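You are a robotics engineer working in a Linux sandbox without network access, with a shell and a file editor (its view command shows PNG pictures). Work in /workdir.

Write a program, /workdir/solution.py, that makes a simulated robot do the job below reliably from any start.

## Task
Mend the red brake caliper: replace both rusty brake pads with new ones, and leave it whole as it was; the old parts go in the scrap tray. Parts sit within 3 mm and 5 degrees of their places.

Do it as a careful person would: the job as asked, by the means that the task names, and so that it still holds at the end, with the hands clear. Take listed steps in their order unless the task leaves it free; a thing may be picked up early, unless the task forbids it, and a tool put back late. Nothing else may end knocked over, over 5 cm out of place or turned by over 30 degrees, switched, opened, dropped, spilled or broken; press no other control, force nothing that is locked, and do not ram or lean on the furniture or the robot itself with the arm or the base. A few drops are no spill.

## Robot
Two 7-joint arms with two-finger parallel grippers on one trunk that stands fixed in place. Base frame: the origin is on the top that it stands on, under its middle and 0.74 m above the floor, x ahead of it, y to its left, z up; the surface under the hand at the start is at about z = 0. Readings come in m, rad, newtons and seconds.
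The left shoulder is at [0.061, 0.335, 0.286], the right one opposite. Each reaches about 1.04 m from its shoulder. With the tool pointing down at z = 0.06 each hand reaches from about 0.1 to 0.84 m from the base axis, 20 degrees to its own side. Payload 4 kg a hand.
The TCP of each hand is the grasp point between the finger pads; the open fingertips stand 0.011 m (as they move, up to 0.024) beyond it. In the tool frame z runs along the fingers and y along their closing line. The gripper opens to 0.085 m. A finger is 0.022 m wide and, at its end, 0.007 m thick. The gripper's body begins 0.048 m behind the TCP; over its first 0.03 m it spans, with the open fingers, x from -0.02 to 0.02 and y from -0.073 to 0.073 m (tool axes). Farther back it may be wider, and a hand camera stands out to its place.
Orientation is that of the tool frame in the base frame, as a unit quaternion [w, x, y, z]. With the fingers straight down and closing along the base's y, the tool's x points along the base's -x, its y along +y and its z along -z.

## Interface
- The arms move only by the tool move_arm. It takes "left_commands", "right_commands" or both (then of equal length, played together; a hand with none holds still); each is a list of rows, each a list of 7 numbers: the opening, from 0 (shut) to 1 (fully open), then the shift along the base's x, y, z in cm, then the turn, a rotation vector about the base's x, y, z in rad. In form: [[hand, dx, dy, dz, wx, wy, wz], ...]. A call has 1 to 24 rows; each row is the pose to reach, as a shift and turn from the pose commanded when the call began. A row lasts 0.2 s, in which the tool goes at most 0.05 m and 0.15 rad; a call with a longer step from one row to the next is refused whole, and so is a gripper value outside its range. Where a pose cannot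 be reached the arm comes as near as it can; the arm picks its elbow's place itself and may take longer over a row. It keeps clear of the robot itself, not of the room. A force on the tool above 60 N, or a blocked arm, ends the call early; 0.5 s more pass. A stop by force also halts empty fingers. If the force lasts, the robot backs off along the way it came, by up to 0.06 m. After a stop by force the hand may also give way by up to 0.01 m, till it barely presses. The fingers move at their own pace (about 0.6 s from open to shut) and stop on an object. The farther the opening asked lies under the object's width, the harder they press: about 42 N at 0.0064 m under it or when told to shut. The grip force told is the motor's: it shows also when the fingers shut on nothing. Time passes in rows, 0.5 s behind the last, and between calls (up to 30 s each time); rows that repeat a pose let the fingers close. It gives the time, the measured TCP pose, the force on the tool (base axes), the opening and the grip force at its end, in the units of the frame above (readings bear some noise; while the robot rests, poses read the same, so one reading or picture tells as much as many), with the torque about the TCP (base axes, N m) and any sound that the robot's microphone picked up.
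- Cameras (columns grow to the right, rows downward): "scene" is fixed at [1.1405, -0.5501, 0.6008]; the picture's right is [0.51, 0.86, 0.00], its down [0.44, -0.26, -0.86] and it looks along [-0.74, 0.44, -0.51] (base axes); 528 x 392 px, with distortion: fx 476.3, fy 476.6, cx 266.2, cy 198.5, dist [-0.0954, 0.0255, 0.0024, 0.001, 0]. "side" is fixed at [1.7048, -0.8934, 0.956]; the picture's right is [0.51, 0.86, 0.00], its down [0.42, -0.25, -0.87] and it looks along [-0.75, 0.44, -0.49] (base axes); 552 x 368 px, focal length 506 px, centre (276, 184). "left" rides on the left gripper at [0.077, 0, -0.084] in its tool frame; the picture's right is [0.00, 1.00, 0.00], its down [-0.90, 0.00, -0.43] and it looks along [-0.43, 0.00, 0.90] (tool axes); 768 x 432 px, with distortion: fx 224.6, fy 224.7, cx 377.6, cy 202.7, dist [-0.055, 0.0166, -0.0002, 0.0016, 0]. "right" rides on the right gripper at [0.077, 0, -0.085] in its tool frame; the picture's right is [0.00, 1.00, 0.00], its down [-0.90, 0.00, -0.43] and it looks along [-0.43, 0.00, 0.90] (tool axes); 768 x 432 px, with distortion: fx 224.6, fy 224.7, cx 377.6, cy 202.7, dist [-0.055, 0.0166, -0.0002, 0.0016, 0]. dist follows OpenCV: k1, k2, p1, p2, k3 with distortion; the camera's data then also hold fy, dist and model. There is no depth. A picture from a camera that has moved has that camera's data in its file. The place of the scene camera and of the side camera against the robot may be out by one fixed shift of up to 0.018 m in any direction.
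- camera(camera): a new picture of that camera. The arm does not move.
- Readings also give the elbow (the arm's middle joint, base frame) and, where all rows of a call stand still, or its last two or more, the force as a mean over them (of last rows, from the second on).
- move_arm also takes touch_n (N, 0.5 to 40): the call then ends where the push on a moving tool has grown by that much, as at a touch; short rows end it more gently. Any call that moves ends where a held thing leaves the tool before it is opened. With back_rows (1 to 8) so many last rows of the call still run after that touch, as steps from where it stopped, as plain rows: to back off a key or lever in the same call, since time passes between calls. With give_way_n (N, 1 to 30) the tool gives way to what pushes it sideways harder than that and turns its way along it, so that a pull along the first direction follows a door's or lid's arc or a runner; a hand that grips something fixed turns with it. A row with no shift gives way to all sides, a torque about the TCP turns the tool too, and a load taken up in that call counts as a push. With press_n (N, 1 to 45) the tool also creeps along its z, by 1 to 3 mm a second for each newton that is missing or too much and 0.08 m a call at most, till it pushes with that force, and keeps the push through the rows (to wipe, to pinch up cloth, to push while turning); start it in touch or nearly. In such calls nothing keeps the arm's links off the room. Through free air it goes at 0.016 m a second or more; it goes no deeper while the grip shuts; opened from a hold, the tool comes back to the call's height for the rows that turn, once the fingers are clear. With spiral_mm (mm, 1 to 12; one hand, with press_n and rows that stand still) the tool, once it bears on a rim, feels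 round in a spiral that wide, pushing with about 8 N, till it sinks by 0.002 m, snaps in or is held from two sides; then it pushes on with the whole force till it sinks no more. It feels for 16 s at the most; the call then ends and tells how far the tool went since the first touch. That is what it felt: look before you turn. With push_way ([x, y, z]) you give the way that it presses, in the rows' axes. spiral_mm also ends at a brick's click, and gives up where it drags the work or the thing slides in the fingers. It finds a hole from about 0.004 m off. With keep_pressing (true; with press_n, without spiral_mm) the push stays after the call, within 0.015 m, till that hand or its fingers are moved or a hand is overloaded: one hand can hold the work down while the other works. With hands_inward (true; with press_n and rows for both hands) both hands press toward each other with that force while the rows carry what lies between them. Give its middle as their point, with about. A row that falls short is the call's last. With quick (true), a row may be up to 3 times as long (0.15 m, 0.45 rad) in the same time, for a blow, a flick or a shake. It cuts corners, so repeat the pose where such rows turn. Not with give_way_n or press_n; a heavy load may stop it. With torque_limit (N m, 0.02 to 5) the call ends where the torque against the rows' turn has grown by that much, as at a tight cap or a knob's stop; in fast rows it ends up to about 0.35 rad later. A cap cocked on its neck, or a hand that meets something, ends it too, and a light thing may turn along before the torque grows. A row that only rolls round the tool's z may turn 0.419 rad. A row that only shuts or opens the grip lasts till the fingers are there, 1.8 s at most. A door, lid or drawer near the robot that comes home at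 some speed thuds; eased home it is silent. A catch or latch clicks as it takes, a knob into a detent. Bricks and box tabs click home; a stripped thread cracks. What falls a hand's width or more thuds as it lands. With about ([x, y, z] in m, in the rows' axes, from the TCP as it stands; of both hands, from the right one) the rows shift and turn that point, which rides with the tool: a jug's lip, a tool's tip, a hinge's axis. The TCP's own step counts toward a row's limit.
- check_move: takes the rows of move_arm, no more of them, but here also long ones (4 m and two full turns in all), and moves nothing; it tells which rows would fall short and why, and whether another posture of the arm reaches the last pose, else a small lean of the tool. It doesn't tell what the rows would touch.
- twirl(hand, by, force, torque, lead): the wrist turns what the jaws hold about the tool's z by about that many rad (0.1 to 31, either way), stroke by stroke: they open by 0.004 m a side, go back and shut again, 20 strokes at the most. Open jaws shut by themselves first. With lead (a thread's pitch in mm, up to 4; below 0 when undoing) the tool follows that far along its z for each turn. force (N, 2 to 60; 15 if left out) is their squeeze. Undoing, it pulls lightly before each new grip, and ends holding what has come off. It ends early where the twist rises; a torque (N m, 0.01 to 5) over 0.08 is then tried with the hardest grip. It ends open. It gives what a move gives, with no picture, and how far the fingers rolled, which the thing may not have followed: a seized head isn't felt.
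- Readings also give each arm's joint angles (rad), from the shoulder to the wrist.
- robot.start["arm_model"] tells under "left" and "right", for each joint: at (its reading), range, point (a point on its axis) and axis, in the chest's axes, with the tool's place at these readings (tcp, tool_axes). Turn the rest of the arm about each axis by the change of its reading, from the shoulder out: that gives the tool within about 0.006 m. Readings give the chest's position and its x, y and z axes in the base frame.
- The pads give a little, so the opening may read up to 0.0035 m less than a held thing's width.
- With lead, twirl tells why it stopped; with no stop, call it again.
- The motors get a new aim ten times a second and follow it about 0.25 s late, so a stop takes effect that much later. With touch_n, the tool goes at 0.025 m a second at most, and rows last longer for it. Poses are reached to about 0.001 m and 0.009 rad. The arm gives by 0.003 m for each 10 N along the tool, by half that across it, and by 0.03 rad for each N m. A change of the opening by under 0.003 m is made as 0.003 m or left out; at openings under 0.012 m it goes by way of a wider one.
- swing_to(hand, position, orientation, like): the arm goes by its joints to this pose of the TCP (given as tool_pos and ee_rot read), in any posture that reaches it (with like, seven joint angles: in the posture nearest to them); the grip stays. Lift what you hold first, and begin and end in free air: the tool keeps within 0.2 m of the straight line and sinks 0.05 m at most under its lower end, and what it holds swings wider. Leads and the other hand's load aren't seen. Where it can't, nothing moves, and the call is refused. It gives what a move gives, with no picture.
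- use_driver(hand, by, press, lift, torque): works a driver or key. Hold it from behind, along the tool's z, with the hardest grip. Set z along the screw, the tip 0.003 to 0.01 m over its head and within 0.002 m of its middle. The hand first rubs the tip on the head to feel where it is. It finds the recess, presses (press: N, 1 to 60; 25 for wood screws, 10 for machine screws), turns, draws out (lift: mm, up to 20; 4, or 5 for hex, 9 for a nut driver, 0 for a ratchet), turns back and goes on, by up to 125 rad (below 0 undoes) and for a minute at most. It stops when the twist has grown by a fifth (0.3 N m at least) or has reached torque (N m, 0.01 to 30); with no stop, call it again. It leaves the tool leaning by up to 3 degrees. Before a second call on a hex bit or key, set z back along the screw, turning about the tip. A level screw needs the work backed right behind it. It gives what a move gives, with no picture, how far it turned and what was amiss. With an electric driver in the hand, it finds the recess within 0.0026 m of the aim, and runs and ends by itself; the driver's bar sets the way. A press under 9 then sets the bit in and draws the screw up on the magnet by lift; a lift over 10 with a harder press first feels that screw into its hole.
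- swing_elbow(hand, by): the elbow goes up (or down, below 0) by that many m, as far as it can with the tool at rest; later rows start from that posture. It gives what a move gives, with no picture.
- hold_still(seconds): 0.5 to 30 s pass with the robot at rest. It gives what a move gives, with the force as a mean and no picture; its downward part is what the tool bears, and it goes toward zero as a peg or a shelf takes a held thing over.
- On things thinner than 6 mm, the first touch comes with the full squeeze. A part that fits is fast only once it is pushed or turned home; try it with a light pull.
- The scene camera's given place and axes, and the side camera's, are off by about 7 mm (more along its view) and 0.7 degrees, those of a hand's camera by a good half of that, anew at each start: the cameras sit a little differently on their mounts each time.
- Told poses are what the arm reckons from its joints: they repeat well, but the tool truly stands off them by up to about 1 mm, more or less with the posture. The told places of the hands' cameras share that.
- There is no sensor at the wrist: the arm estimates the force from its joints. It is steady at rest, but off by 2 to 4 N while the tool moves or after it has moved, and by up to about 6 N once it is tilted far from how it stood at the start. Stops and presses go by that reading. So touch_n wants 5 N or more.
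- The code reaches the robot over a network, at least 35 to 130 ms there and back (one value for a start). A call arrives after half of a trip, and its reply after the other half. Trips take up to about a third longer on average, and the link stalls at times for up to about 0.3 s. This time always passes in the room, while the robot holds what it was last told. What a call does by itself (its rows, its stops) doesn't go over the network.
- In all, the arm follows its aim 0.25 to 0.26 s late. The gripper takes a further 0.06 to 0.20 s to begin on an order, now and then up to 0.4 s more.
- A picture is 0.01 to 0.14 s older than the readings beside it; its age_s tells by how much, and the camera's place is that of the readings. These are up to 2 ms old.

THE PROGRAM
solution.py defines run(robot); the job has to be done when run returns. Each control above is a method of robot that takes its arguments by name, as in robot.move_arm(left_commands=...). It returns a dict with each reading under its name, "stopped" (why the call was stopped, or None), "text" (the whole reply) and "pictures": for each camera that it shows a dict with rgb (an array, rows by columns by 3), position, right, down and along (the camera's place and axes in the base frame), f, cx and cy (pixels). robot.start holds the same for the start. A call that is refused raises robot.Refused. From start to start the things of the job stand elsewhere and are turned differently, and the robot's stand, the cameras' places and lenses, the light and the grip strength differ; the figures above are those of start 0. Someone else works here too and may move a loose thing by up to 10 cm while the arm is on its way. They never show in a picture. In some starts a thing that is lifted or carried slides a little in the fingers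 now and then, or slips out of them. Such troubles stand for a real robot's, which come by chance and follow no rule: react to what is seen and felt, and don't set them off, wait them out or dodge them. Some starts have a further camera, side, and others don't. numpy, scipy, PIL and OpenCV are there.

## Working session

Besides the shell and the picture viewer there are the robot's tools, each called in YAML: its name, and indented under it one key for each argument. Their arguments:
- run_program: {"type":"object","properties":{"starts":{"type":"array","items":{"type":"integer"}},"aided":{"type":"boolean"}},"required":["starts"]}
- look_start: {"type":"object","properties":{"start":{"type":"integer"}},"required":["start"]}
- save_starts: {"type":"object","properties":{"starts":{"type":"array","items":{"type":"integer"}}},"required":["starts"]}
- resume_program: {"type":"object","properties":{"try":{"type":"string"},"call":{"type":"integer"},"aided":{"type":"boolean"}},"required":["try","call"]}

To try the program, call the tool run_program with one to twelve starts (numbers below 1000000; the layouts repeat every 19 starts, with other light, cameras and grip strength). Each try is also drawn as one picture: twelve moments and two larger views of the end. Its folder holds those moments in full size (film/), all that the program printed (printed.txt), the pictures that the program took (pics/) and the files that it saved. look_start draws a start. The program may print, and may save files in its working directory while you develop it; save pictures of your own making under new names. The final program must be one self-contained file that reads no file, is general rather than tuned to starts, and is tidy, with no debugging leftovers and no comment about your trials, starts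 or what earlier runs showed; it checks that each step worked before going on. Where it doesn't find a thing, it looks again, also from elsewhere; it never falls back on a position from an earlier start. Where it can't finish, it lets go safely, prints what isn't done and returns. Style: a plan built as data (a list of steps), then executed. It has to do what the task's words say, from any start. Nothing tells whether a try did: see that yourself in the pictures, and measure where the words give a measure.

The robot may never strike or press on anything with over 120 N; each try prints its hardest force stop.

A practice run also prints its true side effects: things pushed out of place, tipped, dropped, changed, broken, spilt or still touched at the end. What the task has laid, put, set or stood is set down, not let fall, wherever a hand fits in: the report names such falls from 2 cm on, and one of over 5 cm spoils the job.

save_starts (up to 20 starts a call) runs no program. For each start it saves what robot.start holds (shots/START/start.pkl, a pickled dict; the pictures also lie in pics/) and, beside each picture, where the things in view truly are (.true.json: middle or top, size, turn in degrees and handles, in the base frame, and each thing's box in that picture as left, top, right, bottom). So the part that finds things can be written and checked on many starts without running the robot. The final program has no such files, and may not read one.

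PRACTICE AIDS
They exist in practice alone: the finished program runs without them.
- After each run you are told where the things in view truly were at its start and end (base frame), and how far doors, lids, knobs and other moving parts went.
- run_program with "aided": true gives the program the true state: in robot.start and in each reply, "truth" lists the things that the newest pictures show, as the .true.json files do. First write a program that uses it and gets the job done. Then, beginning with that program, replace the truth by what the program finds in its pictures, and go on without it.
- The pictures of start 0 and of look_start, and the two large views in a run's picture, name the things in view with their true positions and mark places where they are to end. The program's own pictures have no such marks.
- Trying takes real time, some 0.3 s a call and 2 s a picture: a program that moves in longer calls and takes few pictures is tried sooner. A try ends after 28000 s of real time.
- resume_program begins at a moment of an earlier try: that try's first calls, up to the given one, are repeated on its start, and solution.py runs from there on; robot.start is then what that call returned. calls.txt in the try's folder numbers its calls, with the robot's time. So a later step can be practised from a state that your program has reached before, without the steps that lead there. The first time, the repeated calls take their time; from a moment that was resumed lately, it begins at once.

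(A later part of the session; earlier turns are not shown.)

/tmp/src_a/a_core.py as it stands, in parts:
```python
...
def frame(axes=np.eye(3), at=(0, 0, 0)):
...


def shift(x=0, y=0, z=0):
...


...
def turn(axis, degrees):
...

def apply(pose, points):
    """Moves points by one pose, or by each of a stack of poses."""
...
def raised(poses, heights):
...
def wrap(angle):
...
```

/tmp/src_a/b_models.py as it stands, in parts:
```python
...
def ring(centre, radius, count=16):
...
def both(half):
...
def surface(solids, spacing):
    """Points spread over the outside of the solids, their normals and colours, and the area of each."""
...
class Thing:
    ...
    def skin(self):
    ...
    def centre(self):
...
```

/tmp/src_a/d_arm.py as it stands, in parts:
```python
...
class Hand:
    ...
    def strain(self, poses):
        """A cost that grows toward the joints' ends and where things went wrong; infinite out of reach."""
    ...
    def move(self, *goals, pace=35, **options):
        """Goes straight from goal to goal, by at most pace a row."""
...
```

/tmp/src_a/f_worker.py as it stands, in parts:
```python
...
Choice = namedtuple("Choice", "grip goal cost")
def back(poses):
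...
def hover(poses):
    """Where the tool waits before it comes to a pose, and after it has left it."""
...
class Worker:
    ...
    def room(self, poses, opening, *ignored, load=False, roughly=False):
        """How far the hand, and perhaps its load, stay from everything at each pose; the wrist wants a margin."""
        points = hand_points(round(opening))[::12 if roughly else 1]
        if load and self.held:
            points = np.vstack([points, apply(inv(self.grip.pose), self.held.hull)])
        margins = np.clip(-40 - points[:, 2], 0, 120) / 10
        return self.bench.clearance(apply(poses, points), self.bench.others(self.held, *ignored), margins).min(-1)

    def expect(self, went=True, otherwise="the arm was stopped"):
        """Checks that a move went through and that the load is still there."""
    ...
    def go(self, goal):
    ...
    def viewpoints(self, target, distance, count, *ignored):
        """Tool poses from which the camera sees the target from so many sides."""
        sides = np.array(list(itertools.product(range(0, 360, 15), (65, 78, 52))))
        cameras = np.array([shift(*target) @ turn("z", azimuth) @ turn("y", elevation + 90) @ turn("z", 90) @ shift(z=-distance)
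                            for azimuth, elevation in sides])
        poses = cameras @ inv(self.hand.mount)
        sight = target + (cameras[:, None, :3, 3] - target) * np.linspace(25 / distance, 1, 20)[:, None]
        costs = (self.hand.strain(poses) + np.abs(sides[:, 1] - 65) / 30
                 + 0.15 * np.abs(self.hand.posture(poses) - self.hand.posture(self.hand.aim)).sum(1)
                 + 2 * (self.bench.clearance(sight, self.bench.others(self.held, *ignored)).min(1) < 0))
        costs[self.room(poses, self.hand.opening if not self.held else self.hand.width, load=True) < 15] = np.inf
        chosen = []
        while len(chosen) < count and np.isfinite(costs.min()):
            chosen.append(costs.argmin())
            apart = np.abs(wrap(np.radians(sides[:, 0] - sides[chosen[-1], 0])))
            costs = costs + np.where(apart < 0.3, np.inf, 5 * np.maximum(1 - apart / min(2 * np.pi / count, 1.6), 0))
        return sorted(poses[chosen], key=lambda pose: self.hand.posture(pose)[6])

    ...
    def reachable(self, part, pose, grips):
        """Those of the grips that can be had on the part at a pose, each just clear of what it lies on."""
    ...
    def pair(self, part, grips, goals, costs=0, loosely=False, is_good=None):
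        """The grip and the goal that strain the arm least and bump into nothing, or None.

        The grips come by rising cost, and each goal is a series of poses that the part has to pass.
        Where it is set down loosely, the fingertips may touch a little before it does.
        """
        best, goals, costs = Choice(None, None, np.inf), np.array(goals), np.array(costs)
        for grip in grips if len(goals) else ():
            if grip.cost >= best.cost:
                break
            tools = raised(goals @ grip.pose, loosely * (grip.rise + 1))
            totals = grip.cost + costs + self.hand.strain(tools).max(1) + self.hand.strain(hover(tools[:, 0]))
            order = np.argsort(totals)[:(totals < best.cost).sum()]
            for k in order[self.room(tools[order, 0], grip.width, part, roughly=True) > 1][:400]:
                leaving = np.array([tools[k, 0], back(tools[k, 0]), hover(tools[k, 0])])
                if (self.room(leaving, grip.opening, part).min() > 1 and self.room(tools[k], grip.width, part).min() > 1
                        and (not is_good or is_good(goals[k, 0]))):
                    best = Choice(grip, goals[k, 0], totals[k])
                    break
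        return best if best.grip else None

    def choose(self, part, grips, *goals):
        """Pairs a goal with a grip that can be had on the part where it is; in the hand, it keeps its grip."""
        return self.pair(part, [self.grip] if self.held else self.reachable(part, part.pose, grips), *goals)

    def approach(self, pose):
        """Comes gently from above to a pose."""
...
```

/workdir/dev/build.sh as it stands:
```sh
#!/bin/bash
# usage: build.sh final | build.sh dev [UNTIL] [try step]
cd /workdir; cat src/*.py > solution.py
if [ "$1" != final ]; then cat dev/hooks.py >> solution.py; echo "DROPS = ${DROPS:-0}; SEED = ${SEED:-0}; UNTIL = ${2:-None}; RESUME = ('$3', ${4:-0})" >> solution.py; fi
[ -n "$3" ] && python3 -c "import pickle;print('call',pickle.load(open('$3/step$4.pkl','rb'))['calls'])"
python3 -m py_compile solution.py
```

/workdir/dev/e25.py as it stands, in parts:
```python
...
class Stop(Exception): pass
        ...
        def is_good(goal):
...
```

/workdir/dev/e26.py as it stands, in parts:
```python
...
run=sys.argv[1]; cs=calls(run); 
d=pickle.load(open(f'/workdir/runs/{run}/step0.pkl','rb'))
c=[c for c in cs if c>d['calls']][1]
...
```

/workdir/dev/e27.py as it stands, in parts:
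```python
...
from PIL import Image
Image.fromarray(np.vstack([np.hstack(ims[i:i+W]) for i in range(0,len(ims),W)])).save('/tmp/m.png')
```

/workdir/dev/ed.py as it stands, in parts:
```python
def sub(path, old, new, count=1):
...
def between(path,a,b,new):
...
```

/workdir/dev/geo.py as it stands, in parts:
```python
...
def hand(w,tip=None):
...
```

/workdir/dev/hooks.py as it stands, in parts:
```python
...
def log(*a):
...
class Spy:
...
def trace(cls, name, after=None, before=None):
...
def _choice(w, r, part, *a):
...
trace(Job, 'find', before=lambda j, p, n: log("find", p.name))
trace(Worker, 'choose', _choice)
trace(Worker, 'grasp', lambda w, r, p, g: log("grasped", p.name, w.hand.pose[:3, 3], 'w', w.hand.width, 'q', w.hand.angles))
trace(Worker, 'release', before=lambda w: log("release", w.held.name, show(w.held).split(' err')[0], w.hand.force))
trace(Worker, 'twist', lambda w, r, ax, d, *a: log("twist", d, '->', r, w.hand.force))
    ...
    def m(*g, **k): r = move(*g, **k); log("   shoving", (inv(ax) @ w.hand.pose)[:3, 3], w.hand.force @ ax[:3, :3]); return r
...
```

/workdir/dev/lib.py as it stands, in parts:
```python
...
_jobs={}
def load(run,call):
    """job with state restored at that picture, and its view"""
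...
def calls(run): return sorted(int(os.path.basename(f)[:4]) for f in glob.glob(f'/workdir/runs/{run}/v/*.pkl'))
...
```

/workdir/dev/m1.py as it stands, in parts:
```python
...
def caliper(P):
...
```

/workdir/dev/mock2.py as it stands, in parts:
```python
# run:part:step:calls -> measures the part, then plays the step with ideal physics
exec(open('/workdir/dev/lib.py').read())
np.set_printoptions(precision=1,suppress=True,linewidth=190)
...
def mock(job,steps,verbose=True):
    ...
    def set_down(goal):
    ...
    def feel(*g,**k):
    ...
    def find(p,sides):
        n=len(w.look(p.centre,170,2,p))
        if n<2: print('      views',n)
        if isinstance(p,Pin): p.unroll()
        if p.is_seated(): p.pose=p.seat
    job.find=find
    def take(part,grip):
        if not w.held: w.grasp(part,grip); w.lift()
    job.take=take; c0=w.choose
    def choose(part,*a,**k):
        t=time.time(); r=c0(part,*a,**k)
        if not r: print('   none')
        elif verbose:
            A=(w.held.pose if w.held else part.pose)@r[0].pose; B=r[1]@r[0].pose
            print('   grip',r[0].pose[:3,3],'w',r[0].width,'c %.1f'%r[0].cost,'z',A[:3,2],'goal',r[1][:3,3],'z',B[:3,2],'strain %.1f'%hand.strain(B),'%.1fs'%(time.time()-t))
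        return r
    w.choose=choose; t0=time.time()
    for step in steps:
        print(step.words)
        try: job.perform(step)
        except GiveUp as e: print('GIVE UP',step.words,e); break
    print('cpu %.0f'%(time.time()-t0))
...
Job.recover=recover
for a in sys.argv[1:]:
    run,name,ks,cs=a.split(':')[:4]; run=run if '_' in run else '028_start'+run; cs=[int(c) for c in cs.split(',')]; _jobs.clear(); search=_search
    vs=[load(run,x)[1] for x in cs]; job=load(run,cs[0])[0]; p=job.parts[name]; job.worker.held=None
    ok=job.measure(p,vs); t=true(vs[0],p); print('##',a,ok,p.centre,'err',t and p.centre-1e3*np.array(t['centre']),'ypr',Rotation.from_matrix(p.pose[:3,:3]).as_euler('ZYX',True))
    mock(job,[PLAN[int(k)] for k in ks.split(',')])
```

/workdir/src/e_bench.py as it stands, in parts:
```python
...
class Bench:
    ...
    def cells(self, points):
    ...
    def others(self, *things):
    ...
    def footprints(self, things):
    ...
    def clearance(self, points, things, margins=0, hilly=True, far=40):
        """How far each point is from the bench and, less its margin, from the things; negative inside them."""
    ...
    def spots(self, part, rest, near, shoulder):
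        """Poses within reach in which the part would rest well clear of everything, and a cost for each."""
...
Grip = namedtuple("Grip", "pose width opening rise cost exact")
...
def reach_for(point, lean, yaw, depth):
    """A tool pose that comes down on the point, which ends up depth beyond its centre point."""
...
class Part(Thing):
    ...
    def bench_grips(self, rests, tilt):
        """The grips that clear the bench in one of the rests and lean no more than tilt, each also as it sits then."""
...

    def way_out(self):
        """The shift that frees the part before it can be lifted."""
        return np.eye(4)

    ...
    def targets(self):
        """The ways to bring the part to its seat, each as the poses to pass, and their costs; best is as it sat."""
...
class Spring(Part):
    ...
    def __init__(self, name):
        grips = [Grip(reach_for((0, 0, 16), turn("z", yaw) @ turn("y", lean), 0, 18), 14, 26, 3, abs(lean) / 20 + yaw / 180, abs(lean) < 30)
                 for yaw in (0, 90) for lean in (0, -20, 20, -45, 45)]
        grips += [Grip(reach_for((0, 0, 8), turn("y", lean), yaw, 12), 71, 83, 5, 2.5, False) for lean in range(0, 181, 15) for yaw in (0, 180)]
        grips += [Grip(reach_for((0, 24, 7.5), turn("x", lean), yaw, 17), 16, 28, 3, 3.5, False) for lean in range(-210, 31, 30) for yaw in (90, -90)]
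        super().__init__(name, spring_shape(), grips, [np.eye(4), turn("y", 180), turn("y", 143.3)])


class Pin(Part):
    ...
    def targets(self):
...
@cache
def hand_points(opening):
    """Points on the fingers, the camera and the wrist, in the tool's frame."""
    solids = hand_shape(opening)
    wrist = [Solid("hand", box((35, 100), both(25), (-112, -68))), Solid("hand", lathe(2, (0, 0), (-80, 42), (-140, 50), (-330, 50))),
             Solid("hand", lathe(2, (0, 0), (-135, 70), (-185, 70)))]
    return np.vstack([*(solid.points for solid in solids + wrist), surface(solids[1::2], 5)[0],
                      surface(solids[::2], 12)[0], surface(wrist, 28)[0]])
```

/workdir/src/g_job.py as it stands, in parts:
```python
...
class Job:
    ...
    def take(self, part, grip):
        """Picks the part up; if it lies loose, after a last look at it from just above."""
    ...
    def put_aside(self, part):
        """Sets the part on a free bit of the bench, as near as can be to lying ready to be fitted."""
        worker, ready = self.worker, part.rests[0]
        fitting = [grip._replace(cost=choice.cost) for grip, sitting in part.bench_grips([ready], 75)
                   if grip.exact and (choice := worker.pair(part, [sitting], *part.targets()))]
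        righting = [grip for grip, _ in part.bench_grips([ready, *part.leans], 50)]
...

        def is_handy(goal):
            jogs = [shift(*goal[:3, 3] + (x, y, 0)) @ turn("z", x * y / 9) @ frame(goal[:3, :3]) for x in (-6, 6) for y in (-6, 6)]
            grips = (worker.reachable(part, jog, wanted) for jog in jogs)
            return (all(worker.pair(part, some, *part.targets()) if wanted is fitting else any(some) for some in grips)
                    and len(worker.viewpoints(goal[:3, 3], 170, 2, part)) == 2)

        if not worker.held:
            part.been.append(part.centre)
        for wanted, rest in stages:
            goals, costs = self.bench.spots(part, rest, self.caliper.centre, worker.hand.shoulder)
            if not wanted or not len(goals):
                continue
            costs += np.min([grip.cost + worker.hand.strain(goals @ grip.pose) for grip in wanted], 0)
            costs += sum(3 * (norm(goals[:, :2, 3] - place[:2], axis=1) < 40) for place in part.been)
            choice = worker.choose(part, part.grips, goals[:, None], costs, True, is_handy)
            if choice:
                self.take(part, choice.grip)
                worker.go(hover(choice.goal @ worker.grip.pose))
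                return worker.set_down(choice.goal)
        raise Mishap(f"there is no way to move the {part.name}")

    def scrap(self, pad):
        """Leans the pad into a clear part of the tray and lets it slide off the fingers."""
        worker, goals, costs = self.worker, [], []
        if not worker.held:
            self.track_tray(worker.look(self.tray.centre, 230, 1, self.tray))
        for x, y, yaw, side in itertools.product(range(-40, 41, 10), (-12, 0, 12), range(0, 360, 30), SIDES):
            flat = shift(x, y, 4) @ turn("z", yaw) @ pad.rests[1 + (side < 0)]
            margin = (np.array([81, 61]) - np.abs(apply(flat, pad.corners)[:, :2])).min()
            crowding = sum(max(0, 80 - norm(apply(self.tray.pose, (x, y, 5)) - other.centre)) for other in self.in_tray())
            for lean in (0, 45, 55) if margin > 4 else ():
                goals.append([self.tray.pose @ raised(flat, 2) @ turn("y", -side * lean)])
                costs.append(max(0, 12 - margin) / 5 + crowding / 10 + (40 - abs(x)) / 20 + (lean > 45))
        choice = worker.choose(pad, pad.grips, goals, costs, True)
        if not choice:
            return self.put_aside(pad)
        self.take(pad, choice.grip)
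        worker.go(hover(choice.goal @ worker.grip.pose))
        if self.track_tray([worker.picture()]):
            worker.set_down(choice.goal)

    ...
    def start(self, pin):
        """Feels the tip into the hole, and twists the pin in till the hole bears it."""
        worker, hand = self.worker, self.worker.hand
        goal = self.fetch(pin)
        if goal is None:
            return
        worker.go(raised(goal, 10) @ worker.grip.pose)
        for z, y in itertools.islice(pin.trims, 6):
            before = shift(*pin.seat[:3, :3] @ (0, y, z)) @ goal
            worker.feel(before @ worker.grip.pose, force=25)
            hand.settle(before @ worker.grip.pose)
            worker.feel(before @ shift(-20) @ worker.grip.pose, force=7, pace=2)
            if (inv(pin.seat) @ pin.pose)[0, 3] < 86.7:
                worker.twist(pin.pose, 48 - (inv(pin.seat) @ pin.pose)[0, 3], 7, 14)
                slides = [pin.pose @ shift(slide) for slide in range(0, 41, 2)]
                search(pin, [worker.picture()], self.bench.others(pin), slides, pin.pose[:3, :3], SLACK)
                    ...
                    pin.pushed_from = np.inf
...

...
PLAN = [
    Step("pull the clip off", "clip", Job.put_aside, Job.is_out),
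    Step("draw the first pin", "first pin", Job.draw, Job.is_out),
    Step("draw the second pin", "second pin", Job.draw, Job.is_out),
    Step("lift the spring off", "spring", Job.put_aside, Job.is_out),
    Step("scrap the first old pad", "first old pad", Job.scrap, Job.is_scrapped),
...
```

```bash
cd /workdir && cat > dev/e30.py <<'E'
# map of places where the clip can be picked up for fitting
exec(open('/workdir/dev/lib.py').read())
ims=[]
for run in sys.argv[1:]:
    cs=calls(run); d=pickle.load(open(f'/workdir/runs/{run}/step0.pkl','rb')); c=[c for c in cs if c>d['calls']][1]
    job,v=load(run,c); w=job.worker; part=job.parts['clip']; b=job.bench; ready=part.rests[0]
    fitting = [grip._replace(cost=choice.cost) for grip, sitting in part.bench_grips([ready], 75) if grip.exact and (choice := w.pair(part, [sitting], *part.targets()))]
    im=np.uint8(np.dstack([b.free*90+60-b.hills/5]*3)); im[b.footprints(b.others())]=(60,60,160); im=cv2.resize(im,None,fx=3,fy=3,interpolation=cv2.INTER_NEAREST)
    goals,costs=b.spots(part,ready,job.caliper.centre,w.hand.shoulder); goals=goals[::2]
    st=np.min([w.hand.strain(goals@g.pose) for g in fitting],0); res={}
    for g in goals:
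        res.setdefault(tuple(np.round(g[:2,3]).astype(int)),0)
    for g in goals[np.isfinite(st)]:
        key=tuple(np.round(g[:2,3]).astype(int))
        if key[0]%40 or key[1]%40: continue
        res[key]=max(res[key],1)
        if res[key]<3 and any(w.reachable(part,g,fitting)): res[key]=2+(len(w.viewpoints(g[:3,3],170,2,part))==2)
    for k,r in res.items():
        if k[0]%40 or k[1]%40: continue
        cx,cy=b.cells(np.array([*k,0.])); cv2.circle(im,(int(cy*3+1),int(cx*3+1)),4,[(0,0,0),(255,0,0),(255,255,0),(0,255,0)][r],-1)
    im=im[180*3:430*3,70*3:370*3][::-1,::-1].copy(); cv2.putText(im,run,(5,20),0,0.7,(255,255,255),2); ims.append(im)
from PIL import Image
Image.fromarray(np.hstack(ims)).save('/tmp/m.png')
E
time python3 dev/e30.py 026_start5 028_start147
```

```text
real	0m37.201s
user	0m47.622s
sys	0m0.312s
```

View /tmp/m.png

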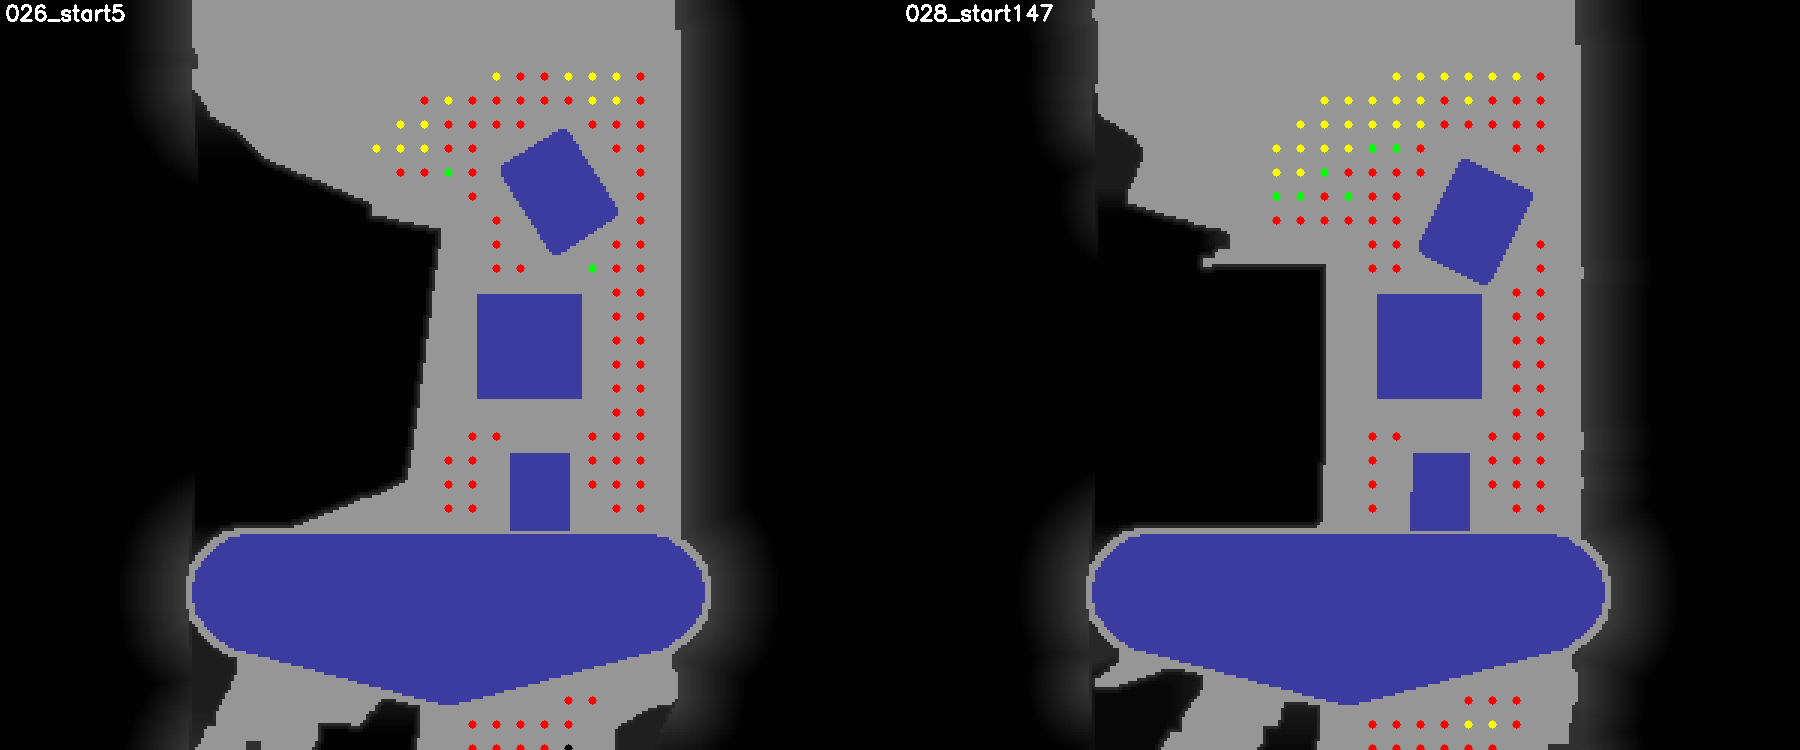

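```bash
cd /workdir && cat > /tmp/p.py <<'E'
exec(open('/workdir/dev/ed.py').read())
# rough points keep all corners
sub('e_bench.py','def hand_points(opening):','def hand_points(opening, spacing=5):')
sub('e_bench.py','''surface(solids[1::2], 5)[0],
                      surface(solids[::2], 12)[0], surface(wrist, 28)[0]])''','''surface(solids[1::2], spacing)[0],
                      surface(solids[::2], 2.4 * spacing)[0], surface(wrist, 5.6 * spacing)[0]])''')
sub('f_worker.py','hand_points(round(opening))[::12 if roughly else 1]','hand_points(round(opening), 25 if roughly else 5)')
# viewpoints that lean outward
sub('f_worker.py','(65, 78, 52))))','(65, 78, 52, 105, 118))))')
sub('f_worker.py','''        chosen = []
''','''        chosen, bearings = [], np.radians(sides[:, 0] + 180 * (sides[:, 1] > 90))
''')
sub('f_worker.py','''np.abs(wrap(np.radians(sides[:, 0] - sides[chosen[-1], 0])))''','''np.abs(wrap(bearings - bearings[chosen[-1]]))''')
sub('f_worker.py','np.abs(sides[:, 1] - 65) / 30','np.abs(sides[:, 1] - 65) / 30 + 3 * (sides[:, 1] > 90)')
between('f_worker.py','''        best, goals, costs = Choice(None''','''    def choose(self''','''        best, goals, costs = Choice(None, None, np.inf), np.array(goals), costs + np.zeros(len(goals))
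        for grip in grips if len(goals) else ():
            if grip.cost >= best.cost:
                break
            tools = raised(goals @ grip.pose, loosely * (grip.rise + 1))
            totals = grip.cost + costs + self.hand.strain(tools).max(1) + self.hand.strain(hover(tools[:, 0]))
            order = np.argsort(totals)[:(totals < best.cost).sum()]
            for k in order[self.room(tools[order, 0], grip.opening, part, roughly=True) > 1][:400]:
                leaving = np.array([tools[k, 0], back(tools[k, 0]), hover(tools[k, 0])])
                if self.room(leaving, grip.opening, part).min() > 1 and self.room(tools[k], grip.width, part).min() > 1:
                    if not is_good or is_good(goals[k, 0]):
                        best = Choice(grip, goals[k, 0], totals[k])
                        break
                    costs[k] = np.inf
        return best if best.grip else None

''')
between('g_job.py','''        worker, ready = self.worker, part.rests[0]
''','''        fitting = [''','''        worker, ready = self.worker, part.rests[0]
        grips = [worker.grip] if worker.held else list(worker.reachable(part, part.pose, part.grips))
''')
between('g_job.py','''        def is_handy(goal):''','''    def scrap(self, pad):''','''        def is_handy(goal):
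            jogs = [shift(*goal[:3, 3] + (x, y, 0)) @ turn("z", x * y / 9) @ frame(goal[:3, :3]) for x in (-6, 6) for y in (-6, 6)]
            offers = (worker.reachable(part, jog, wanted) for jog in jogs)
            return (all(worker.pair(part, offer, *part.targets()) if wanted is fitting else any(offer) for offer in offers)
                    and len(worker.viewpoints(goal[:3, 3], 170, 2, part)) == 2)

        if not worker.held:
            part.been.append(part.centre)
        for wanted, rest in stages if grips else ():
            goals, costs = self.bench.spots(part, rest, self.caliper.centre, worker.hand.shoulder)
            if not wanted or not len(goals):
                continue
            costs += np.min([grip.cost + worker.hand.strain(goals @ grip.pose) for grip in wanted], 0)
            costs += sum(3 * (norm(goals[:, :2, 3] - place[:2], axis=1) < 40) for place in part.been)
            choice = worker.pair(part, grips, goals[:, None], costs, True, is_handy)
            if choice:
                self.take(part, choice.grip)
                worker.go(hover(choice.goal @ worker.grip.pose))
                return worker.set_down(choice.goal)
        self.drag(part)

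    def drag(self, part):
        """Puts the shut fingers on a loose part that they cannot get around, and draws it toward open bench."""
        worker, hand, points = self.worker, self.worker.hand, apply(part.pose, part.hull)
        top = (*part.centre[:2], points[norm((points - part.centre)[:, :2], axis=1) < 20, 2].max())
        touches = [Grip(inv(part.pose) @ reach_for(top, turn("z", yaw) @ turn(axis, lean), 0, 28), 0, 0, 12, abs(lean) / 10, False)
                   for yaw in range(0, 360, 30) for axis, lean in (("x", 0), *itertools.product("xy", both(20)))]
        ways = np.array([[shift(*way * share) @ part.pose for share in (1, 0.6, 0.3)] for way in ring((0, 0), 45, 24)])
        costs = -self.bench.clearance(apply(raised(ways, 3), part.hull), self.bench.others(part), 40).min(-1).sum(-1) / 3
        choice = not worker.held and points[:, 2].min() < 25 and worker.choose(part, touches, ways, costs)
        worker.expect(choice, f"there is no way to move the {part.name}")
        hand.opening, start = 0, part.pose @ choice.grip.pose
        worker.go(hover(start))
        worker.approach(start)
        worker.feel(raised(start, -20), force=6, pace=2)
        hand.move(choice.goal @ inv(part.pose) @ hand.aim, pace=5, press_n=8)
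        part.pose = choice.goal
        worker.expect(hand.move(hover(hand.pose), pace=10))

''')
E
python3 /tmp/p.py
python3 - <<'E'
for f in ('mock.py','mock2.py'):
    s=open('/workdir/dev/'+f).read()
    s=s.replace("job.take=take; c0=w.choose","job.take=take; c0=w.pair").replace("w.choose=choose;","w.pair=choose;").replace("        if not r: print('   none')","        if sys._getframe(1).f_code.co_name not in ('choose','put_aside') or len(a)==3 and sys._getframe(1).f_code.co_name=='put_aside': return r\n        if not r: print('   none %.0fs'%(time.time()-t))")
    if f=='mock2.py':
        s=s.replace("""for a in sys.argv[1:]:
""","""for a in sys.argv[1:]:
    if ':' not in a:
        d=pickle.load(open(f'/workdir/runs/{a}/step0.pkl','rb')); _jobs.clear(); job,v=load(a,[c for c in calls(a) if c>d['calls']][1]); print('##',a,int(a.split('start')[1])%19); mock(job,PLAN); continue
""")
    open('/workdir/dev/'+f,'w').write(s)
s=open('/workdir/dev/hooks.py').read()
s=s.replace("trace(Worker, 'choose', _choice)","trace(Worker, 'choose', _choice)\ntrace(Worker, 'pair', lambda w, r, p, *a: len(a) == 5 and _choice(w, r, p))\ntrace(Job, 'drag', before=lambda j, p: log('drag', p.name))")
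open('/workdir/dev/hooks.py','w').write(s)
E
(timeout 500 python3 -u dev/mock2.py "141:second pin:10:760,762,764,766" 147:clip:11:662,665 028_start147 > /tmp/a.txt 2>&1 &  timeout 500 python3 -u dev/mock2.py 144:spring:8:427,429 026_start5 > /tmp/b.txt 2>&1; wait); cat /tmp/a.txt /tmp/b.txt | grep -vE "w (11|6|0|14|8|15) c 0|^(draw|lift|scrap|fit|put|push)" | uniq -c | sed -E 's/ +/ /g' | cut -c1-170 | head -70
```

```text
 1 ## 141:second pin:10:760,762,764,766 True [698. 162.6 4.3] err [ 1. -0.4 0.3] ypr [81.6 -1.7 0. ]
 1 none 0s
 1 cpu 6
 1 ## 147:clip:11:662,665 True [781.1 -40.2 1.6] err [-0.9 -0.2 -1.4] ypr [ 75. 88.7 -164.5]
 1 snap the clip on
 1 none 0s
 1 grip [-25.4 -0.1 21.2] w 20 c 0.4 z [ 0.4 0.6 -0.7] goal [ 840. -120. 3.] z [ 0.7 -0.2 -0.7] strain 0.0 16.4s
 1 grip [-20.5 0. 24.5] w 20 c 0.0 z [ 0.8 -0.2 -0.5] goal [ 428.3 -135.1 106. ] z [ 0.5 0. -0.9] strain 0.2 0.1s
 1 cpu 19
 1 ## 028_start147 14
 1 pull the clip off
 1 grip [-9.5 -0. 24.5] w 20 c 0.1 z [ 0.5 0. -0.9] goal [760. -20. 3.] z [ 0.4 0.7 -0.5] strain 0.0 3.2s
 1 none 0s
 1 mast/hill -19.88328357794245 [318.2 -76.9 56.6]
 1 mast/hill -38.30766857488493 [315.6 -72.4 126.1]
 1 snap the clip on
 1 grip [-20.5 0. 24.5] w 20 c 0.0 z [ 0.4 0.7 -0.5] goal [ 428.3 -135.1 106. ] z [ 0.5 0. -0.9] strain 0.2 0.1s
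 1 cpu 20
 1 ## 144:spring:8:427,429 True [ 739.6 -267.8 11.2] err [-0.4 0.2 -0.8] ypr [ 112.7 -0. -180. ]
 1 none 0s
 2 none 1s
 1 none 2s
 1 none 7s
 1 none 149s
 1 grip [ 8.5 -0. -0.5] w 71 c 2.5 z [ 0.3 -0.7 -0.7] goal [726.5 41.7 22.2] z [ 0.1 0. -1. ] strain 0.0 43.9s
 1 none 0s
 2 none 1s
 1 grip [11.6 0. 4.9] w 71 c 2.5 z [ 0.6 0.2 -0.8] goal [ 673.8 -261.7 12.7] z [ 0.9 0.2 -0.3] strain 0.0 1.3s
 1 cpu 227
 1 ## 026_start5 5
 1 pull the clip off
 1 grip [-9.5 0. 24.5] w 20 c 0.1 z [ 0.5 0. -0.9] goal [ 940. -220. 3.] z [ 0.7 0.4 -0.5] strain 0.0 4.3s
 1 grip [ 7.5 1.5 56.9] w 15 c 1.4 z [-0. -0.1 -1. ] goal [ 495.8 -134.5 40. ] z [-0. 0.1 -1. ] strain 0.0 0.0s
 1 snap the clip on
 1 grip [-20.5 0. 24.5] w 20 c 0.0 z [ 0.7 0.4 -0.5] goal [ 428.8 -134.8 106. ] z [ 0.5 0. -0.9] strain 0.2 0.1s
 1 cpu 14
```

```bash
cd /workdir && awk '/## 028_start147/{f=1} f' /tmp/a.txt | grep -B4 -A5 -m1 "mast" | cut -c1-150; head -8 /tmp/a.txt | cut -c1-150
```

```text
   grip [ 4.  0. 57.] w 8 c 0.0 z [ 0. -0. -1.] goal [ 660.2 -178.5   14. ] z [ 0.3  0.6 -0.7] strain 0.0 1.3s
fit the first new pad
   none 0s
   grip [ 7.5  3.5 56.6] w 15 c 0.9 z [-0.  -0.2 -1. ] goal [313.5 -83.8   0. ] z [ 0.1 -0.2 -1. ] strain 0.0 0.5s
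      mast/hill -19.88328357794245 [318.2 -76.9  56.6]
      mast/hill -38.30766857488493 [315.6 -72.4 126.1]
   grip [ 7.5 -0.  57. ] w 15 c 0.0 z [ 0. -0. -1.] goal [ 495.3 -134.9   40. ] z [ 0. -0. -1.] strain 0.0 0.0s
fit the second new pad
   grip [ 7.5  1.5 56.9] w 15 c 0.4 z [-0.  -0.1 -1. ] goal [ 443.3 -135.1   40. ] z [ 0.  -0.1 -1. ] strain 0.0 0.0s
put the spring back
## 141:second pin:10:760,762,764,766 True [698.  162.6   4.3] err [ 1.  -0.4  0.3] ypr [81.6 -1.7  0. ]
push the second pin home
   none 0s
   grip [ 0.9  0.  39.2] w 0 c 0.0 z [ 0.  0. -1.] goal [666.2 194.7   4.4] z [ 0.  0. -1.] strain 0.0 0.8s
   grip [ 3.2  0.  22. ] w 6 c 0.2 z [ 0.  0. -1.] goal [431.5 107.2  96. ] z [-0. -0. -1.] strain 0.0 0.1s
   grip [68.  2. 18.] w 0 c 0.2 z [-0.  0. -1.] goal [482.5 107.4  96. ] z [-0. -0. -1.] strain 0.0 0.1s
cpu 6
## 147:clip:11:662,665 True [781.1 -40.2   1.6] err [-0.9 -0.2 -1.4] ypr [  75.    88.7 -164.5]
```

```bash
cd /workdir && cat > /tmp/p.py <<'E'
exec(open('/workdir/dev/ed.py').read())
sub('e_bench.py','[np.eye(4), turn("y", 180), turn("y", 143.3)]','[np.eye(4), turn("y", 143.3), turn("y", 180)]')
between('g_job.py','''        worker, hand, points = self.worker, self.worker.hand, apply(part.pose, part.hull)''','''    def scrap(self, pad):''','''        worker, hand = self.worker, self.worker.hand
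        ways = np.array([[shift(*way * share) @ part.pose for share in (1, 0.6, 0.3)] for way in ring((0, 0), 45, 24)])
        costs = -self.bench.clearance(apply(raised(ways, 3), part.hull), self.bench.others(part), 40).min(-1).sum(-1) / 3
        choice = not worker.held and part.centre[2] < 45 and worker.choose(part, part.touches(), ways, costs)
        worker.expect(choice, f"there is no way to move the {part.name}")
        hand.opening, start = 0, part.pose @ choice.grip.pose
        worker.go(hover(start))
        worker.feel(back(start), start @ shift(z=8), force=6, pace=3)
        hand.move(choice.goal @ inv(part.pose) @ hand.aim, pace=5, press_n=8)
        part.pose = choice.goal
        worker.expect(hand.move(hover(hand.pose), pace=10))

''')
sub('e_bench.py','''    def way_out(self):
        """The shift''','''    def touches(self):
        """Ways to put the shut fingers on the top of the part."""
        tops = apply(self.pose, self.skin[0][self.skin[1] @ self.pose[2, :3] > 0.7])
        leans = np.eye(4), *(turn(axis, lean) for axis in "xy" for lean in both(20))
        return [Grip(inv(self.pose) @ reach_for(top, turn("z", yaw) @ lean, 0, 26), 0, 0, 0, norm(top - self.centre) / 20 + (k > 0), False)
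                for top in tops[::len(tops) // 12 + 1] for yaw in range(0, 360, 30) for k, lean in enumerate(leans)]

    def way_out(self):
        """The shift''')
E
python3 /tmp/p.py
cat > dev/mockall.sh <<'E'
#!/bin/bash
cd /workdir
(timeout 560 python3 -u dev/mock2.py 028_start133 027_start115 027_start116 026_start3 027_start118 026_start5 028_start139 027_start121 026_start8 > /tmp/a.txt 2>&1 & timeout 560 python3 -u dev/mock2.py 026_start9 026_start10 028_start144 027_start126 027_start127 028_start147 026_start15 027_start130 027_start132 > /tmp/b.txt 2>&1; wait)
cat /tmp/a.txt /tmp/b.txt | awk '/^##/{printf "\n%s ",$3} /^[a-z]/{step=$0} /^pull the clip/{getline; if($1=="none"){printf "NONE "; getline}; sub(/.*goal/,""); sub(/ z .*strain/,""); printf "%s",$0} /none|UNREACH|mast|GIVE|views|Error|MISHAP/{printf " | %s: %s %s",substr(step,length(step)-13),$1,substr($2,1,5)} /w 20/&&step~/snap/{printf " | clip c %s",$(NF-17)=="c"?$(NF-16):substr($0,index($0," c ")+3,3)} /^cpu/{printf " | %s",$0}' | sed -E 's/ +/ /g' | cut -c1-260; echo
E
python3 -u dev/mock2.py "141:second pin:10:760,762,764,766" | cut -c1-150; dev/mockall.sh
```

```text
## 141:second pin:10:760,762,764,766 True [698.  162.6   4.3] err [ 1.  -0.4  0.3] ypr [81.6 -1.7  0. ]
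push the second pin home
   none 0s
   grip [-14.2   1.6  28.4] w 0 c 0.8 z [ 0. -0. -1.] goal [666.2 194.7   4.4] z [ 0. -0. -1.] strain 0.0 1.3s
   grip [ 3.2  0.  22. ] w 6 c 0.2 z [ 0.  0. -1.] goal [431.5 107.2  96. ] z [-0. -0. -1.] strain 0.0 0.1s
   grip [68.  2. 18.] w 0 c 0.2 z [-0.  0. -1.] goal [482.5 107.4  96. ] z [-0. -0. -1.] strain 0.0 0.0s
cpu 4

0 [ 660. -220. 3.] 0.0 2.8s | first new pad: none 0s | clip c 0.0 | cpu 33
1 [ 440. -580. 3.] 0.0 1.3s | second new pad: none 0s | clip c 0.0 | cpu 32
2 [ 760. -240. 3.] 0.0 2.6s | first new pad: none 0s | clip c 0.0 | cpu 30
3 [ 640. -280. 3.] 0.0 2.2s | first new pad: none 0s | clip c 0.3 | cpu 28
4 [760. 40. 3.] 0.0 3.0s | clip c 0.0 | cpu 26
5 [ 940. -220. 3.] 0.0 7.8s | clip c 0.0 | cpu 27
6 [840. 280. 3.] 0.0 3.9s | second new pad: none 0s | clip c 0.8 | cpu 33
7 [ 640. -260. 3.] 0.0 4.7s | first new pad: none 0s | clip c 0.4 | cpu 29
8 [260. -80. 3.] 0.0 4.0s | second new pad: none 0s | clip c 0.8 | cpu 33
9 [340. 80. 3.] 0.6 4.3s | second new pad: none 0s | second new pad: UNREACHABLE [797. | clip c 2.5 | cpu 37
10 [ 660. -260. 3.] 0.0 2.5s | first new pad: none 0s | clip c 0.1 | cpu 29
11 [ 660. -280. 3.] 0.0 3.4s | first new pad: none 0s | clip c 0.1 | cpu 32
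12 [700. 260. 3.] 0.0 3.0s | second new pad: none 0s | clip c 0.8 | cpu 32
13 [ 660. -260. 3.] 0.0 2.0s | first new pad: none 0s | clip c 0.1 | cpu 27
14 [760. -20. 3.] 0.0 4.2s | first new pad: none 0s | first new pad: mast/hill -19.8 | first new pad: mast/hill -38.3 | clip c 0.0 | cpu 30
15 [ 500. -480. 3.] 0.0 2.0s | second new pad: none 0s | clip c 0.0 | cpu 34
16 [800. 260. 3.] 0.0 8.3s | second new pad: none 0s | clip c 0.8 | cpu 34
18 [680. 300. 3.] 0.0 3.9s | second new pad: none 0s | clip c 0.9 | cpu 22
```

```bash
cd /workdir && DROPS=0.3 SEED=1 dev/build.sh dev && cp solution.py dev/builds/029.py && rm -rf /tmp/src_029 && cp -r src /tmp/src_029 && df -h /workdir | tail -1
```

```text
/dev/vda        252G  7.2G   75G   9% /
```

run_program:
  starts: [152,153,157,158,161,166,167,169]
  aided: true

```text
start 152: the program ran to its end; ended at 1554 s after 809 calls; force stops 0; side effects: none; picture: runs/029_start152/film.png
truly, at the start (base frame, m): new brake pad middle [0.198, -0.155, 0.036], turned 0.0 degrees; new brake pad middle [0.262, -0.155, 0.036], turned 0.0 degrees; cross spring middle [0.47, -0.135, 0.095], turned 0.0 degrees; pad pin middle [0.472, -0.162, 0.096], turned -92.0 degrees; pad pin middle [0.472, -0.108, 0.096], turned -92.0 degrees; pin clip middle [0.429, -0.135, 0.106], turned 0.0 degrees; rusty brake pad middle [0.448, -0.135, 0.072], turned 0.0 degrees; rusty brake pad middle [0.492, -0.135, 0.072], turned 180.0 degrees; scrap top [0.729, -0.093, 0.004], turned -26.0 degrees; leaflet middle [0.569, 0.152, 0.133], turned -4.0 degrees
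truly, at the end (base frame, m): new brake pad middle [0.489, -0.135, 0.072], turned 180.0 degrees; new brake pad middle [0.451, -0.135, 0.072], turned 0.0 degrees; cross spring middle [0.47, -0.135, 0.095], turned 0.0 degrees; pad pin middle [0.471, -0.162, 0.096], turned -90.0 degrees; pad pin middle [0.472, -0.108, 0.096], turned 89.0 degrees; pin clip middle [0.429, -0.135, 0.106], turned -1.0 degrees; rusty brake pad middle [0.688, -0.088, 0.008], turned -27.0 degrees; rusty brake pad middle [0.759, -0.104, 0.008], turned 62.0 degrees; scrap top [0.729, -0.093, 0.004], turned -26.0 degrees; leaflet middle [0.569, 0.152, 0.133], turned -4.0 degrees
Both pads are replaced and the caliper is whole again.

start 153: the program ran to its end; ended at 2749 s after 1236 calls; force stops 0; side effects: none; picture: runs/029_start153/film.png
truly, at the start (base frame, m): new brake pad middle [0.145, 0.202, 0.036], turned -90.0 degrees; new brake pad middle [0.145, 0.138, 0.036], turned -90.0 degrees; cross spring middle [0.165, -0.07, 0.095], turned -90.0 degrees; pad pin middle [0.138, -0.072, 0.096], turned 178.0 degrees; pad pin middle [0.192, -0.072, 0.096], turned 178.0 degrees; pin clip middle [0.165, -0.029, 0.106], turned -90.0 degrees; rusty brake pad middle [0.165, -0.048, 0.072], turned -90.0 degrees; rusty brake pad middle [0.165, -0.092, 0.072], turned 90.0 degrees; scrap top [0.224, -0.352, 0.004], turned -105.0 degrees; leaflet middle [0.43, 0.022, 0.133], turned -89.0 degrees; scrap tray middle [0.224, -0.352, 0.015], turned -105.0 degrees
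truly, at the end (base frame, m): new brake pad middle [0.165, -0.051, 0.072], turned -90.0 degrees; new brake pad middle [0.165, -0.089, 0.072], turned 90.0 degrees; cross spring middle [0.164, -0.07, 0.095], turned -88.0 degrees; pad pin middle [0.138, -0.072, 0.096], turned -1.0 degrees; pad pin middle [0.192, -0.071, 0.096], turned 0.0 degrees; pin clip middle [0.165, -0.029, 0.106], turned -90.0 degrees; rusty brake pad middle [0.216, -0.381, 0.013], turned 79.0 degrees; rusty brake pad middle [0.239, -0.325, 0.008], turned 180.0 degrees; scrap top [0.224, -0.352, 0.004], turned -105.0 degrees; leaflet middle [0.432, 0.025, 0.133], turned -89.0 degrees
Both pads are replaced and the caliper is whole again.

start 157: the program ran to its end; ended at 1801 s after 933 calls; force stops 0; side effects: none; picture: runs/029_start157/film.png
truly, at the start (base frame, m): new brake pad middle [0.198, -0.155, 0.036], turned 0.0 degrees; new brake pad middle [0.262, -0.155, 0.036], turned 0.0 degrees; cross spring middle [0.47, -0.135, 0.095], turned 0.0 degrees; pad pin middle [0.472, -0.162, 0.096], turned -92.0 degrees; pad pin middle [0.472, -0.108, 0.096], turned -92.0 degrees; pin clip middle [0.429, -0.135, 0.106], turned 0.0 degrees; rusty brake pad middle [0.448, -0.135, 0.072], turned 0.0 degrees; rusty brake pad middle [0.492, -0.135, 0.072], turned 180.0 degrees; scrap top [0.727, -0.183, 0.004], turned 33.0 degrees; leaflet middle [0.47, 0.13, 0.133], turned -8.0 degrees
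truly, at the end (base frame, m): new brake pad middle [0.489, -0.136, 0.072], turned -180.0 degrees; new brake pad middle [0.451, -0.135, 0.072], turned 0.0 degrees; cross spring middle [0.47, -0.135, 0.095], turned 0.0 degrees; pad pin middle [0.472, -0.162, 0.096], turned -87.0 degrees; pad pin middle [0.473, -0.108, 0.096], turned 85.0 degrees; pin clip middle [0.429, -0.135, 0.106], turned 0.0 degrees; rusty brake pad middle [0.755, -0.152, 0.011], turned -147.0 degrees; rusty brake pad middle [0.71, -0.198, 0.008], turned -81.0 degrees; scrap top [0.727, -0.183, 0.004], turned 33.0 degrees; leaflet middle [0.47, 0.13, 0.133], turned -8.0 degrees
Both pads are replaced and the caliper is whole again.

start 158: the program ran to its end; ended at 1831 s after 939 calls; force stops 0; side effects: none; picture: runs/029_start158/film.png
truly, at the start (base frame, m): new brake pad middle [0.802, 0.155, 0.036], turned 180.0 degrees; new brake pad middle [0.738, 0.155, 0.036], turned 180.0 degrees; cross spring middle [0.53, 0.135, 0.095], turned 180.0 degrees; pad pin middle [0.528, 0.162, 0.096], turned 88.0 degrees; pad pin middle [0.528, 0.108, 0.096], turned 88.0 degrees; pin clip middle [0.571, 0.135, 0.106], turned 180.0 degrees; rusty brake pad middle [0.552, 0.135, 0.072], turned 180.0 degrees; rusty brake pad middle [0.508, 0.135, 0.072], turned 0.0 degrees; scrap top [0.256, 0.244, 0.004], turned -162.0 degrees; leaflet middle [0.57, -0.138, 0.133], turned -169.0 degrees; scrap tray middle [0.256, 0.244, 0.015], turned -162.0 degrees
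truly, at the end (base frame, m): new brake pad middle [0.549, 0.135, 0.072], turned -180.0 degrees; new brake pad middle [0.511, 0.135, 0.072], turned 0.0 degrees; cross spring middle [0.53, 0.135, 0.095], turned -179.0 degrees; pad pin middle [0.528, 0.162, 0.096], turned 95.0 degrees; pad pin middle [0.528, 0.108, 0.096], turned -89.0 degrees; pin clip middle [0.571, 0.135, 0.106], turned -180.0 degrees; rusty brake pad middle [0.296, 0.245, 0.008], turned -164.0 degrees; rusty brake pad middle [0.225, 0.237, 0.008], turned 109.0 degrees; scrap top [0.255, 0.244, 0.004], turned -162.0 degrees; scrap tray middle [0.255, 0.244, 0.015], turned -162.0 degrees; leaflet middle [0.57, -0.138, 0.133], turned -169.0 degrees
Both pads are replaced and the caliper is whole again.

start 161: the program ran to its end; ended at 1811 s after 894 calls; force stops 0; side effects: none; picture: runs/029_start161/film.png
truly, at the start (base frame, m): new brake pad middle [0.802, 0.155, 0.036], turned 180.0 degrees; new brake pad middle [0.738, 0.155, 0.036], turned 180.0 degrees; cross spring middle [0.53, 0.135, 0.095], turned 180.0 degrees; pad pin middle [0.528, 0.162, 0.096], turned 88.0 degrees; pad pin middle [0.528, 0.108, 0.096], turned 88.0 degrees; pin clip middle [0.571, 0.135, 0.106], turned 180.0 degrees; rusty brake pad middle [0.552, 0.135, 0.072], turned 180.0 degrees; rusty brake pad middle [0.508, 0.135, 0.072], turned 0.0 degrees; scrap top [0.227, 0.252, 0.004], turned 170.0 degrees; leaflet middle [0.63, -0.085, 0.133], turned -164.0 degrees
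truly, at the end (base frame, m): new brake pad middle [0.549, 0.135, 0.072], turned 180.0 degrees; new brake pad middle [0.511, 0.135, 0.072], turned 0.0 degrees; cross spring middle [0.53, 0.135, 0.095], turned 179.0 degrees; pad pin middle [0.528, 0.162, 0.096], turned 90.0 degrees; pad pin middle [0.528, 0.108, 0.096], turned -90.0 degrees; pin clip middle [0.571, 0.135, 0.106], turned -180.0 degrees; rusty brake pad middle [0.176, 0.249, 0.008], turned -137.0 degrees; rusty brake pad middle [0.264, 0.247, 0.008], turned -125.0 degrees; scrap top [0.226, 0.252, 0.004], turned 170.0 degrees; leaflet middle [0.63, -0.085, 0.133], turned -164.0 degrees; scrap tray middle [0.226, 0.252, 0.015], turned 170.0 degrees
Both pads are replaced and the caliper is whole again.

start 166: the program ran to its end; ended at 2694 s after 1075 calls; force stops 0; side effects: none; picture: runs/029_start166/film.png
truly, at the start (base frame, m): new brake pad middle [0.198, -0.155, 0.036], turned 0.0 degrees; new brake pad middle [0.262, -0.155, 0.036], turned 0.0 degrees; cross spring middle [0.47, -0.135, 0.095], turned 0.0 degrees; pad pin middle [0.472, -0.162, 0.096], turned -92.0 degrees; pad pin middle [0.472, -0.108, 0.096], turned -92.0 degrees; pin clip middle [0.429, -0.135, 0.106], turned 0.0 degrees; rusty brake pad middle [0.448, -0.135, 0.072], turned 0.0 degrees; rusty brake pad middle [0.492, -0.135, 0.072], turned 180.0 degrees; scrap top [0.678, -0.209, 0.004], turned -26.0 degrees; leaflet middle [0.4, 0.131, 0.133], turned -1.0 degrees; scrap tray middle [0.678, -0.209, 0.015], turned -26.0 degrees
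truly, at the end (base frame, m): new brake pad middle [0.489, -0.136, 0.072], turned 180.0 degrees; new brake pad middle [0.451, -0.135, 0.072], turned -1.0 degrees; cross spring middle [0.47, -0.135, 0.095], turned 0.0 degrees; pad pin middle [0.582, -0.105, 0.004], turned -29.0 degrees; pad pin middle [0.34, -0.198, 0.004], turned -163.0 degrees; pin clip middle [0.76, -0.021, 0.003], turned -120.0 degrees; rusty brake pad middle [0.613, -0.22, 0.013], turned 6.0 degrees; rusty brake pad middle [0.623, -0.288, 0.013], turned -174.0 degrees; scrap top [0.594, -0.242, 0.012], turned -84.0 degrees; scrap tray middle [0.595, -0.242, 0.022], turned -84.0 degrees; leaflet middle [0.4, 0.131, 0.133], turned -1.0 degrees
Stopped, because the first pin was not found. Not done: push the first pin home; push the second pin home; snap the clip on.

start 167: the program ran to its end; ended at 281 s after 105 calls; force stops 0; side effects: none; picture: runs/029_start167/film.png
truly, at the start (base frame, m): new brake pad middle [0.145, 0.202, 0.036], turned -90.0 degrees; new brake pad middle [0.145, 0.138, 0.036], turned -90.0 degrees; cross spring middle [0.165, -0.07, 0.095], turned -90.0 degrees; pad pin middle [0.138, -0.072, 0.096], turned 178.0 degrees; pad pin middle [0.192, -0.072, 0.096], turned 178.0 degrees; pin clip middle [0.165, -0.029, 0.106], turned -90.0 degrees; rusty brake pad middle [0.165, -0.048, 0.072], turned -90.0 degrees; rusty brake pad middle [0.165, -0.092, 0.072], turned 90.0 degrees; scrap top [0.22, -0.335, 0.004], turned -69.0 degrees; leaflet middle [0.418, 0.055, 0.133], turned -69.0 degrees
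truly, at the end (base frame, m): new brake pad middle [0.145, 0.202, 0.036], turned -90.0 degrees; new brake pad middle [0.145, 0.138, 0.036], turned -90.0 degrees; cross spring middle [0.165, -0.07, 0.095], turned -90.0 degrees; pad pin middle [0.138, -0.072, 0.096], turned 178.0 degrees; pad pin middle [0.192, -0.072, 0.096], turned 178.0 degrees; pin clip middle [0.689, -0.02, 0.003], turned 21.0 degrees; rusty brake pad middle [0.165, -0.048, 0.072], turned -90.0 degrees; rusty brake pad middle [0.165, -0.092, 0.072], turned 90.0 degrees; scrap top [0.22, -0.335, 0.004], turned -69.0 degrees; leaflet middle [0.418, 0.055, 0.133], turned -69.0 degrees
Stopped, because the clip was not found. Not done: pull the clip off; draw the first pin; draw the second pin; lift the spring off; scrap the first old pad; scrap the second old pad; fit the first new pad; fit the second new pad; put the spring back; push the first pin home; push the second pin home; snap the clip on.

start 169: the program ran to its end; ended at 1651 s after 888 calls; force stops 0; side effects: none; picture: runs/029_start169/film.png
truly, at the start (base frame, m): new brake pad middle [0.198, -0.155, 0.036], turned 0.0 degrees; new brake pad middle [0.262, -0.155, 0.036], turned 0.0 degrees; cross spring middle [0.47, -0.135, 0.095], turned 0.0 degrees; pad pin middle [0.472, -0.162, 0.096], turned -92.0 degrees; pad pin middle [0.472, -0.108, 0.096], turned -92.0 degrees; pin clip middle [0.429, -0.135, 0.106], turned 0.0 degrees; rusty brake pad middle [0.448, -0.135, 0.072], turned 0.0 degrees; rusty brake pad middle [0.492, -0.135, 0.072], turned 180.0 degrees; scrap top [0.685, -0.245, 0.004], turned -10.0 degrees; leaflet middle [0.566, 0.148, 0.133], turned 16.0 degrees; scrap tray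 middle [0.685, -0.245, 0.015], turned -10.0 degrees
truly, at the end (base frame, m): new brake pad middle [0.489, -0.136, 0.072], turned 180.0 degrees; new brake pad middle [0.451, -0.135, 0.072], turned 0.0 degrees; cross spring middle [0.47, -0.135, 0.095], turned 1.0 degrees; pad pin middle [0.471, -0.162, 0.096], turned -88.0 degrees; pad pin middle [0.471, -0.108, 0.096], turned 90.0 degrees; pin clip middle [0.429, -0.135, 0.106], turned 0.0 degrees; rusty brake pad middle [0.731, -0.268, 0.008], turned -36.0 degrees; rusty brake pad middle [0.663, -0.245, 0.008], turned 142.0 degrees; scrap top [0.685, -0.249, 0.004], turned -9.0 degrees; leaflet middle [0.566, 0.148, 0.133], turned 16.0 degrees; scrap tray middle [0.685, -0.249, 0.015], turned -9.0 degrees
Both pads are replaced and the caliper is whole again.
```

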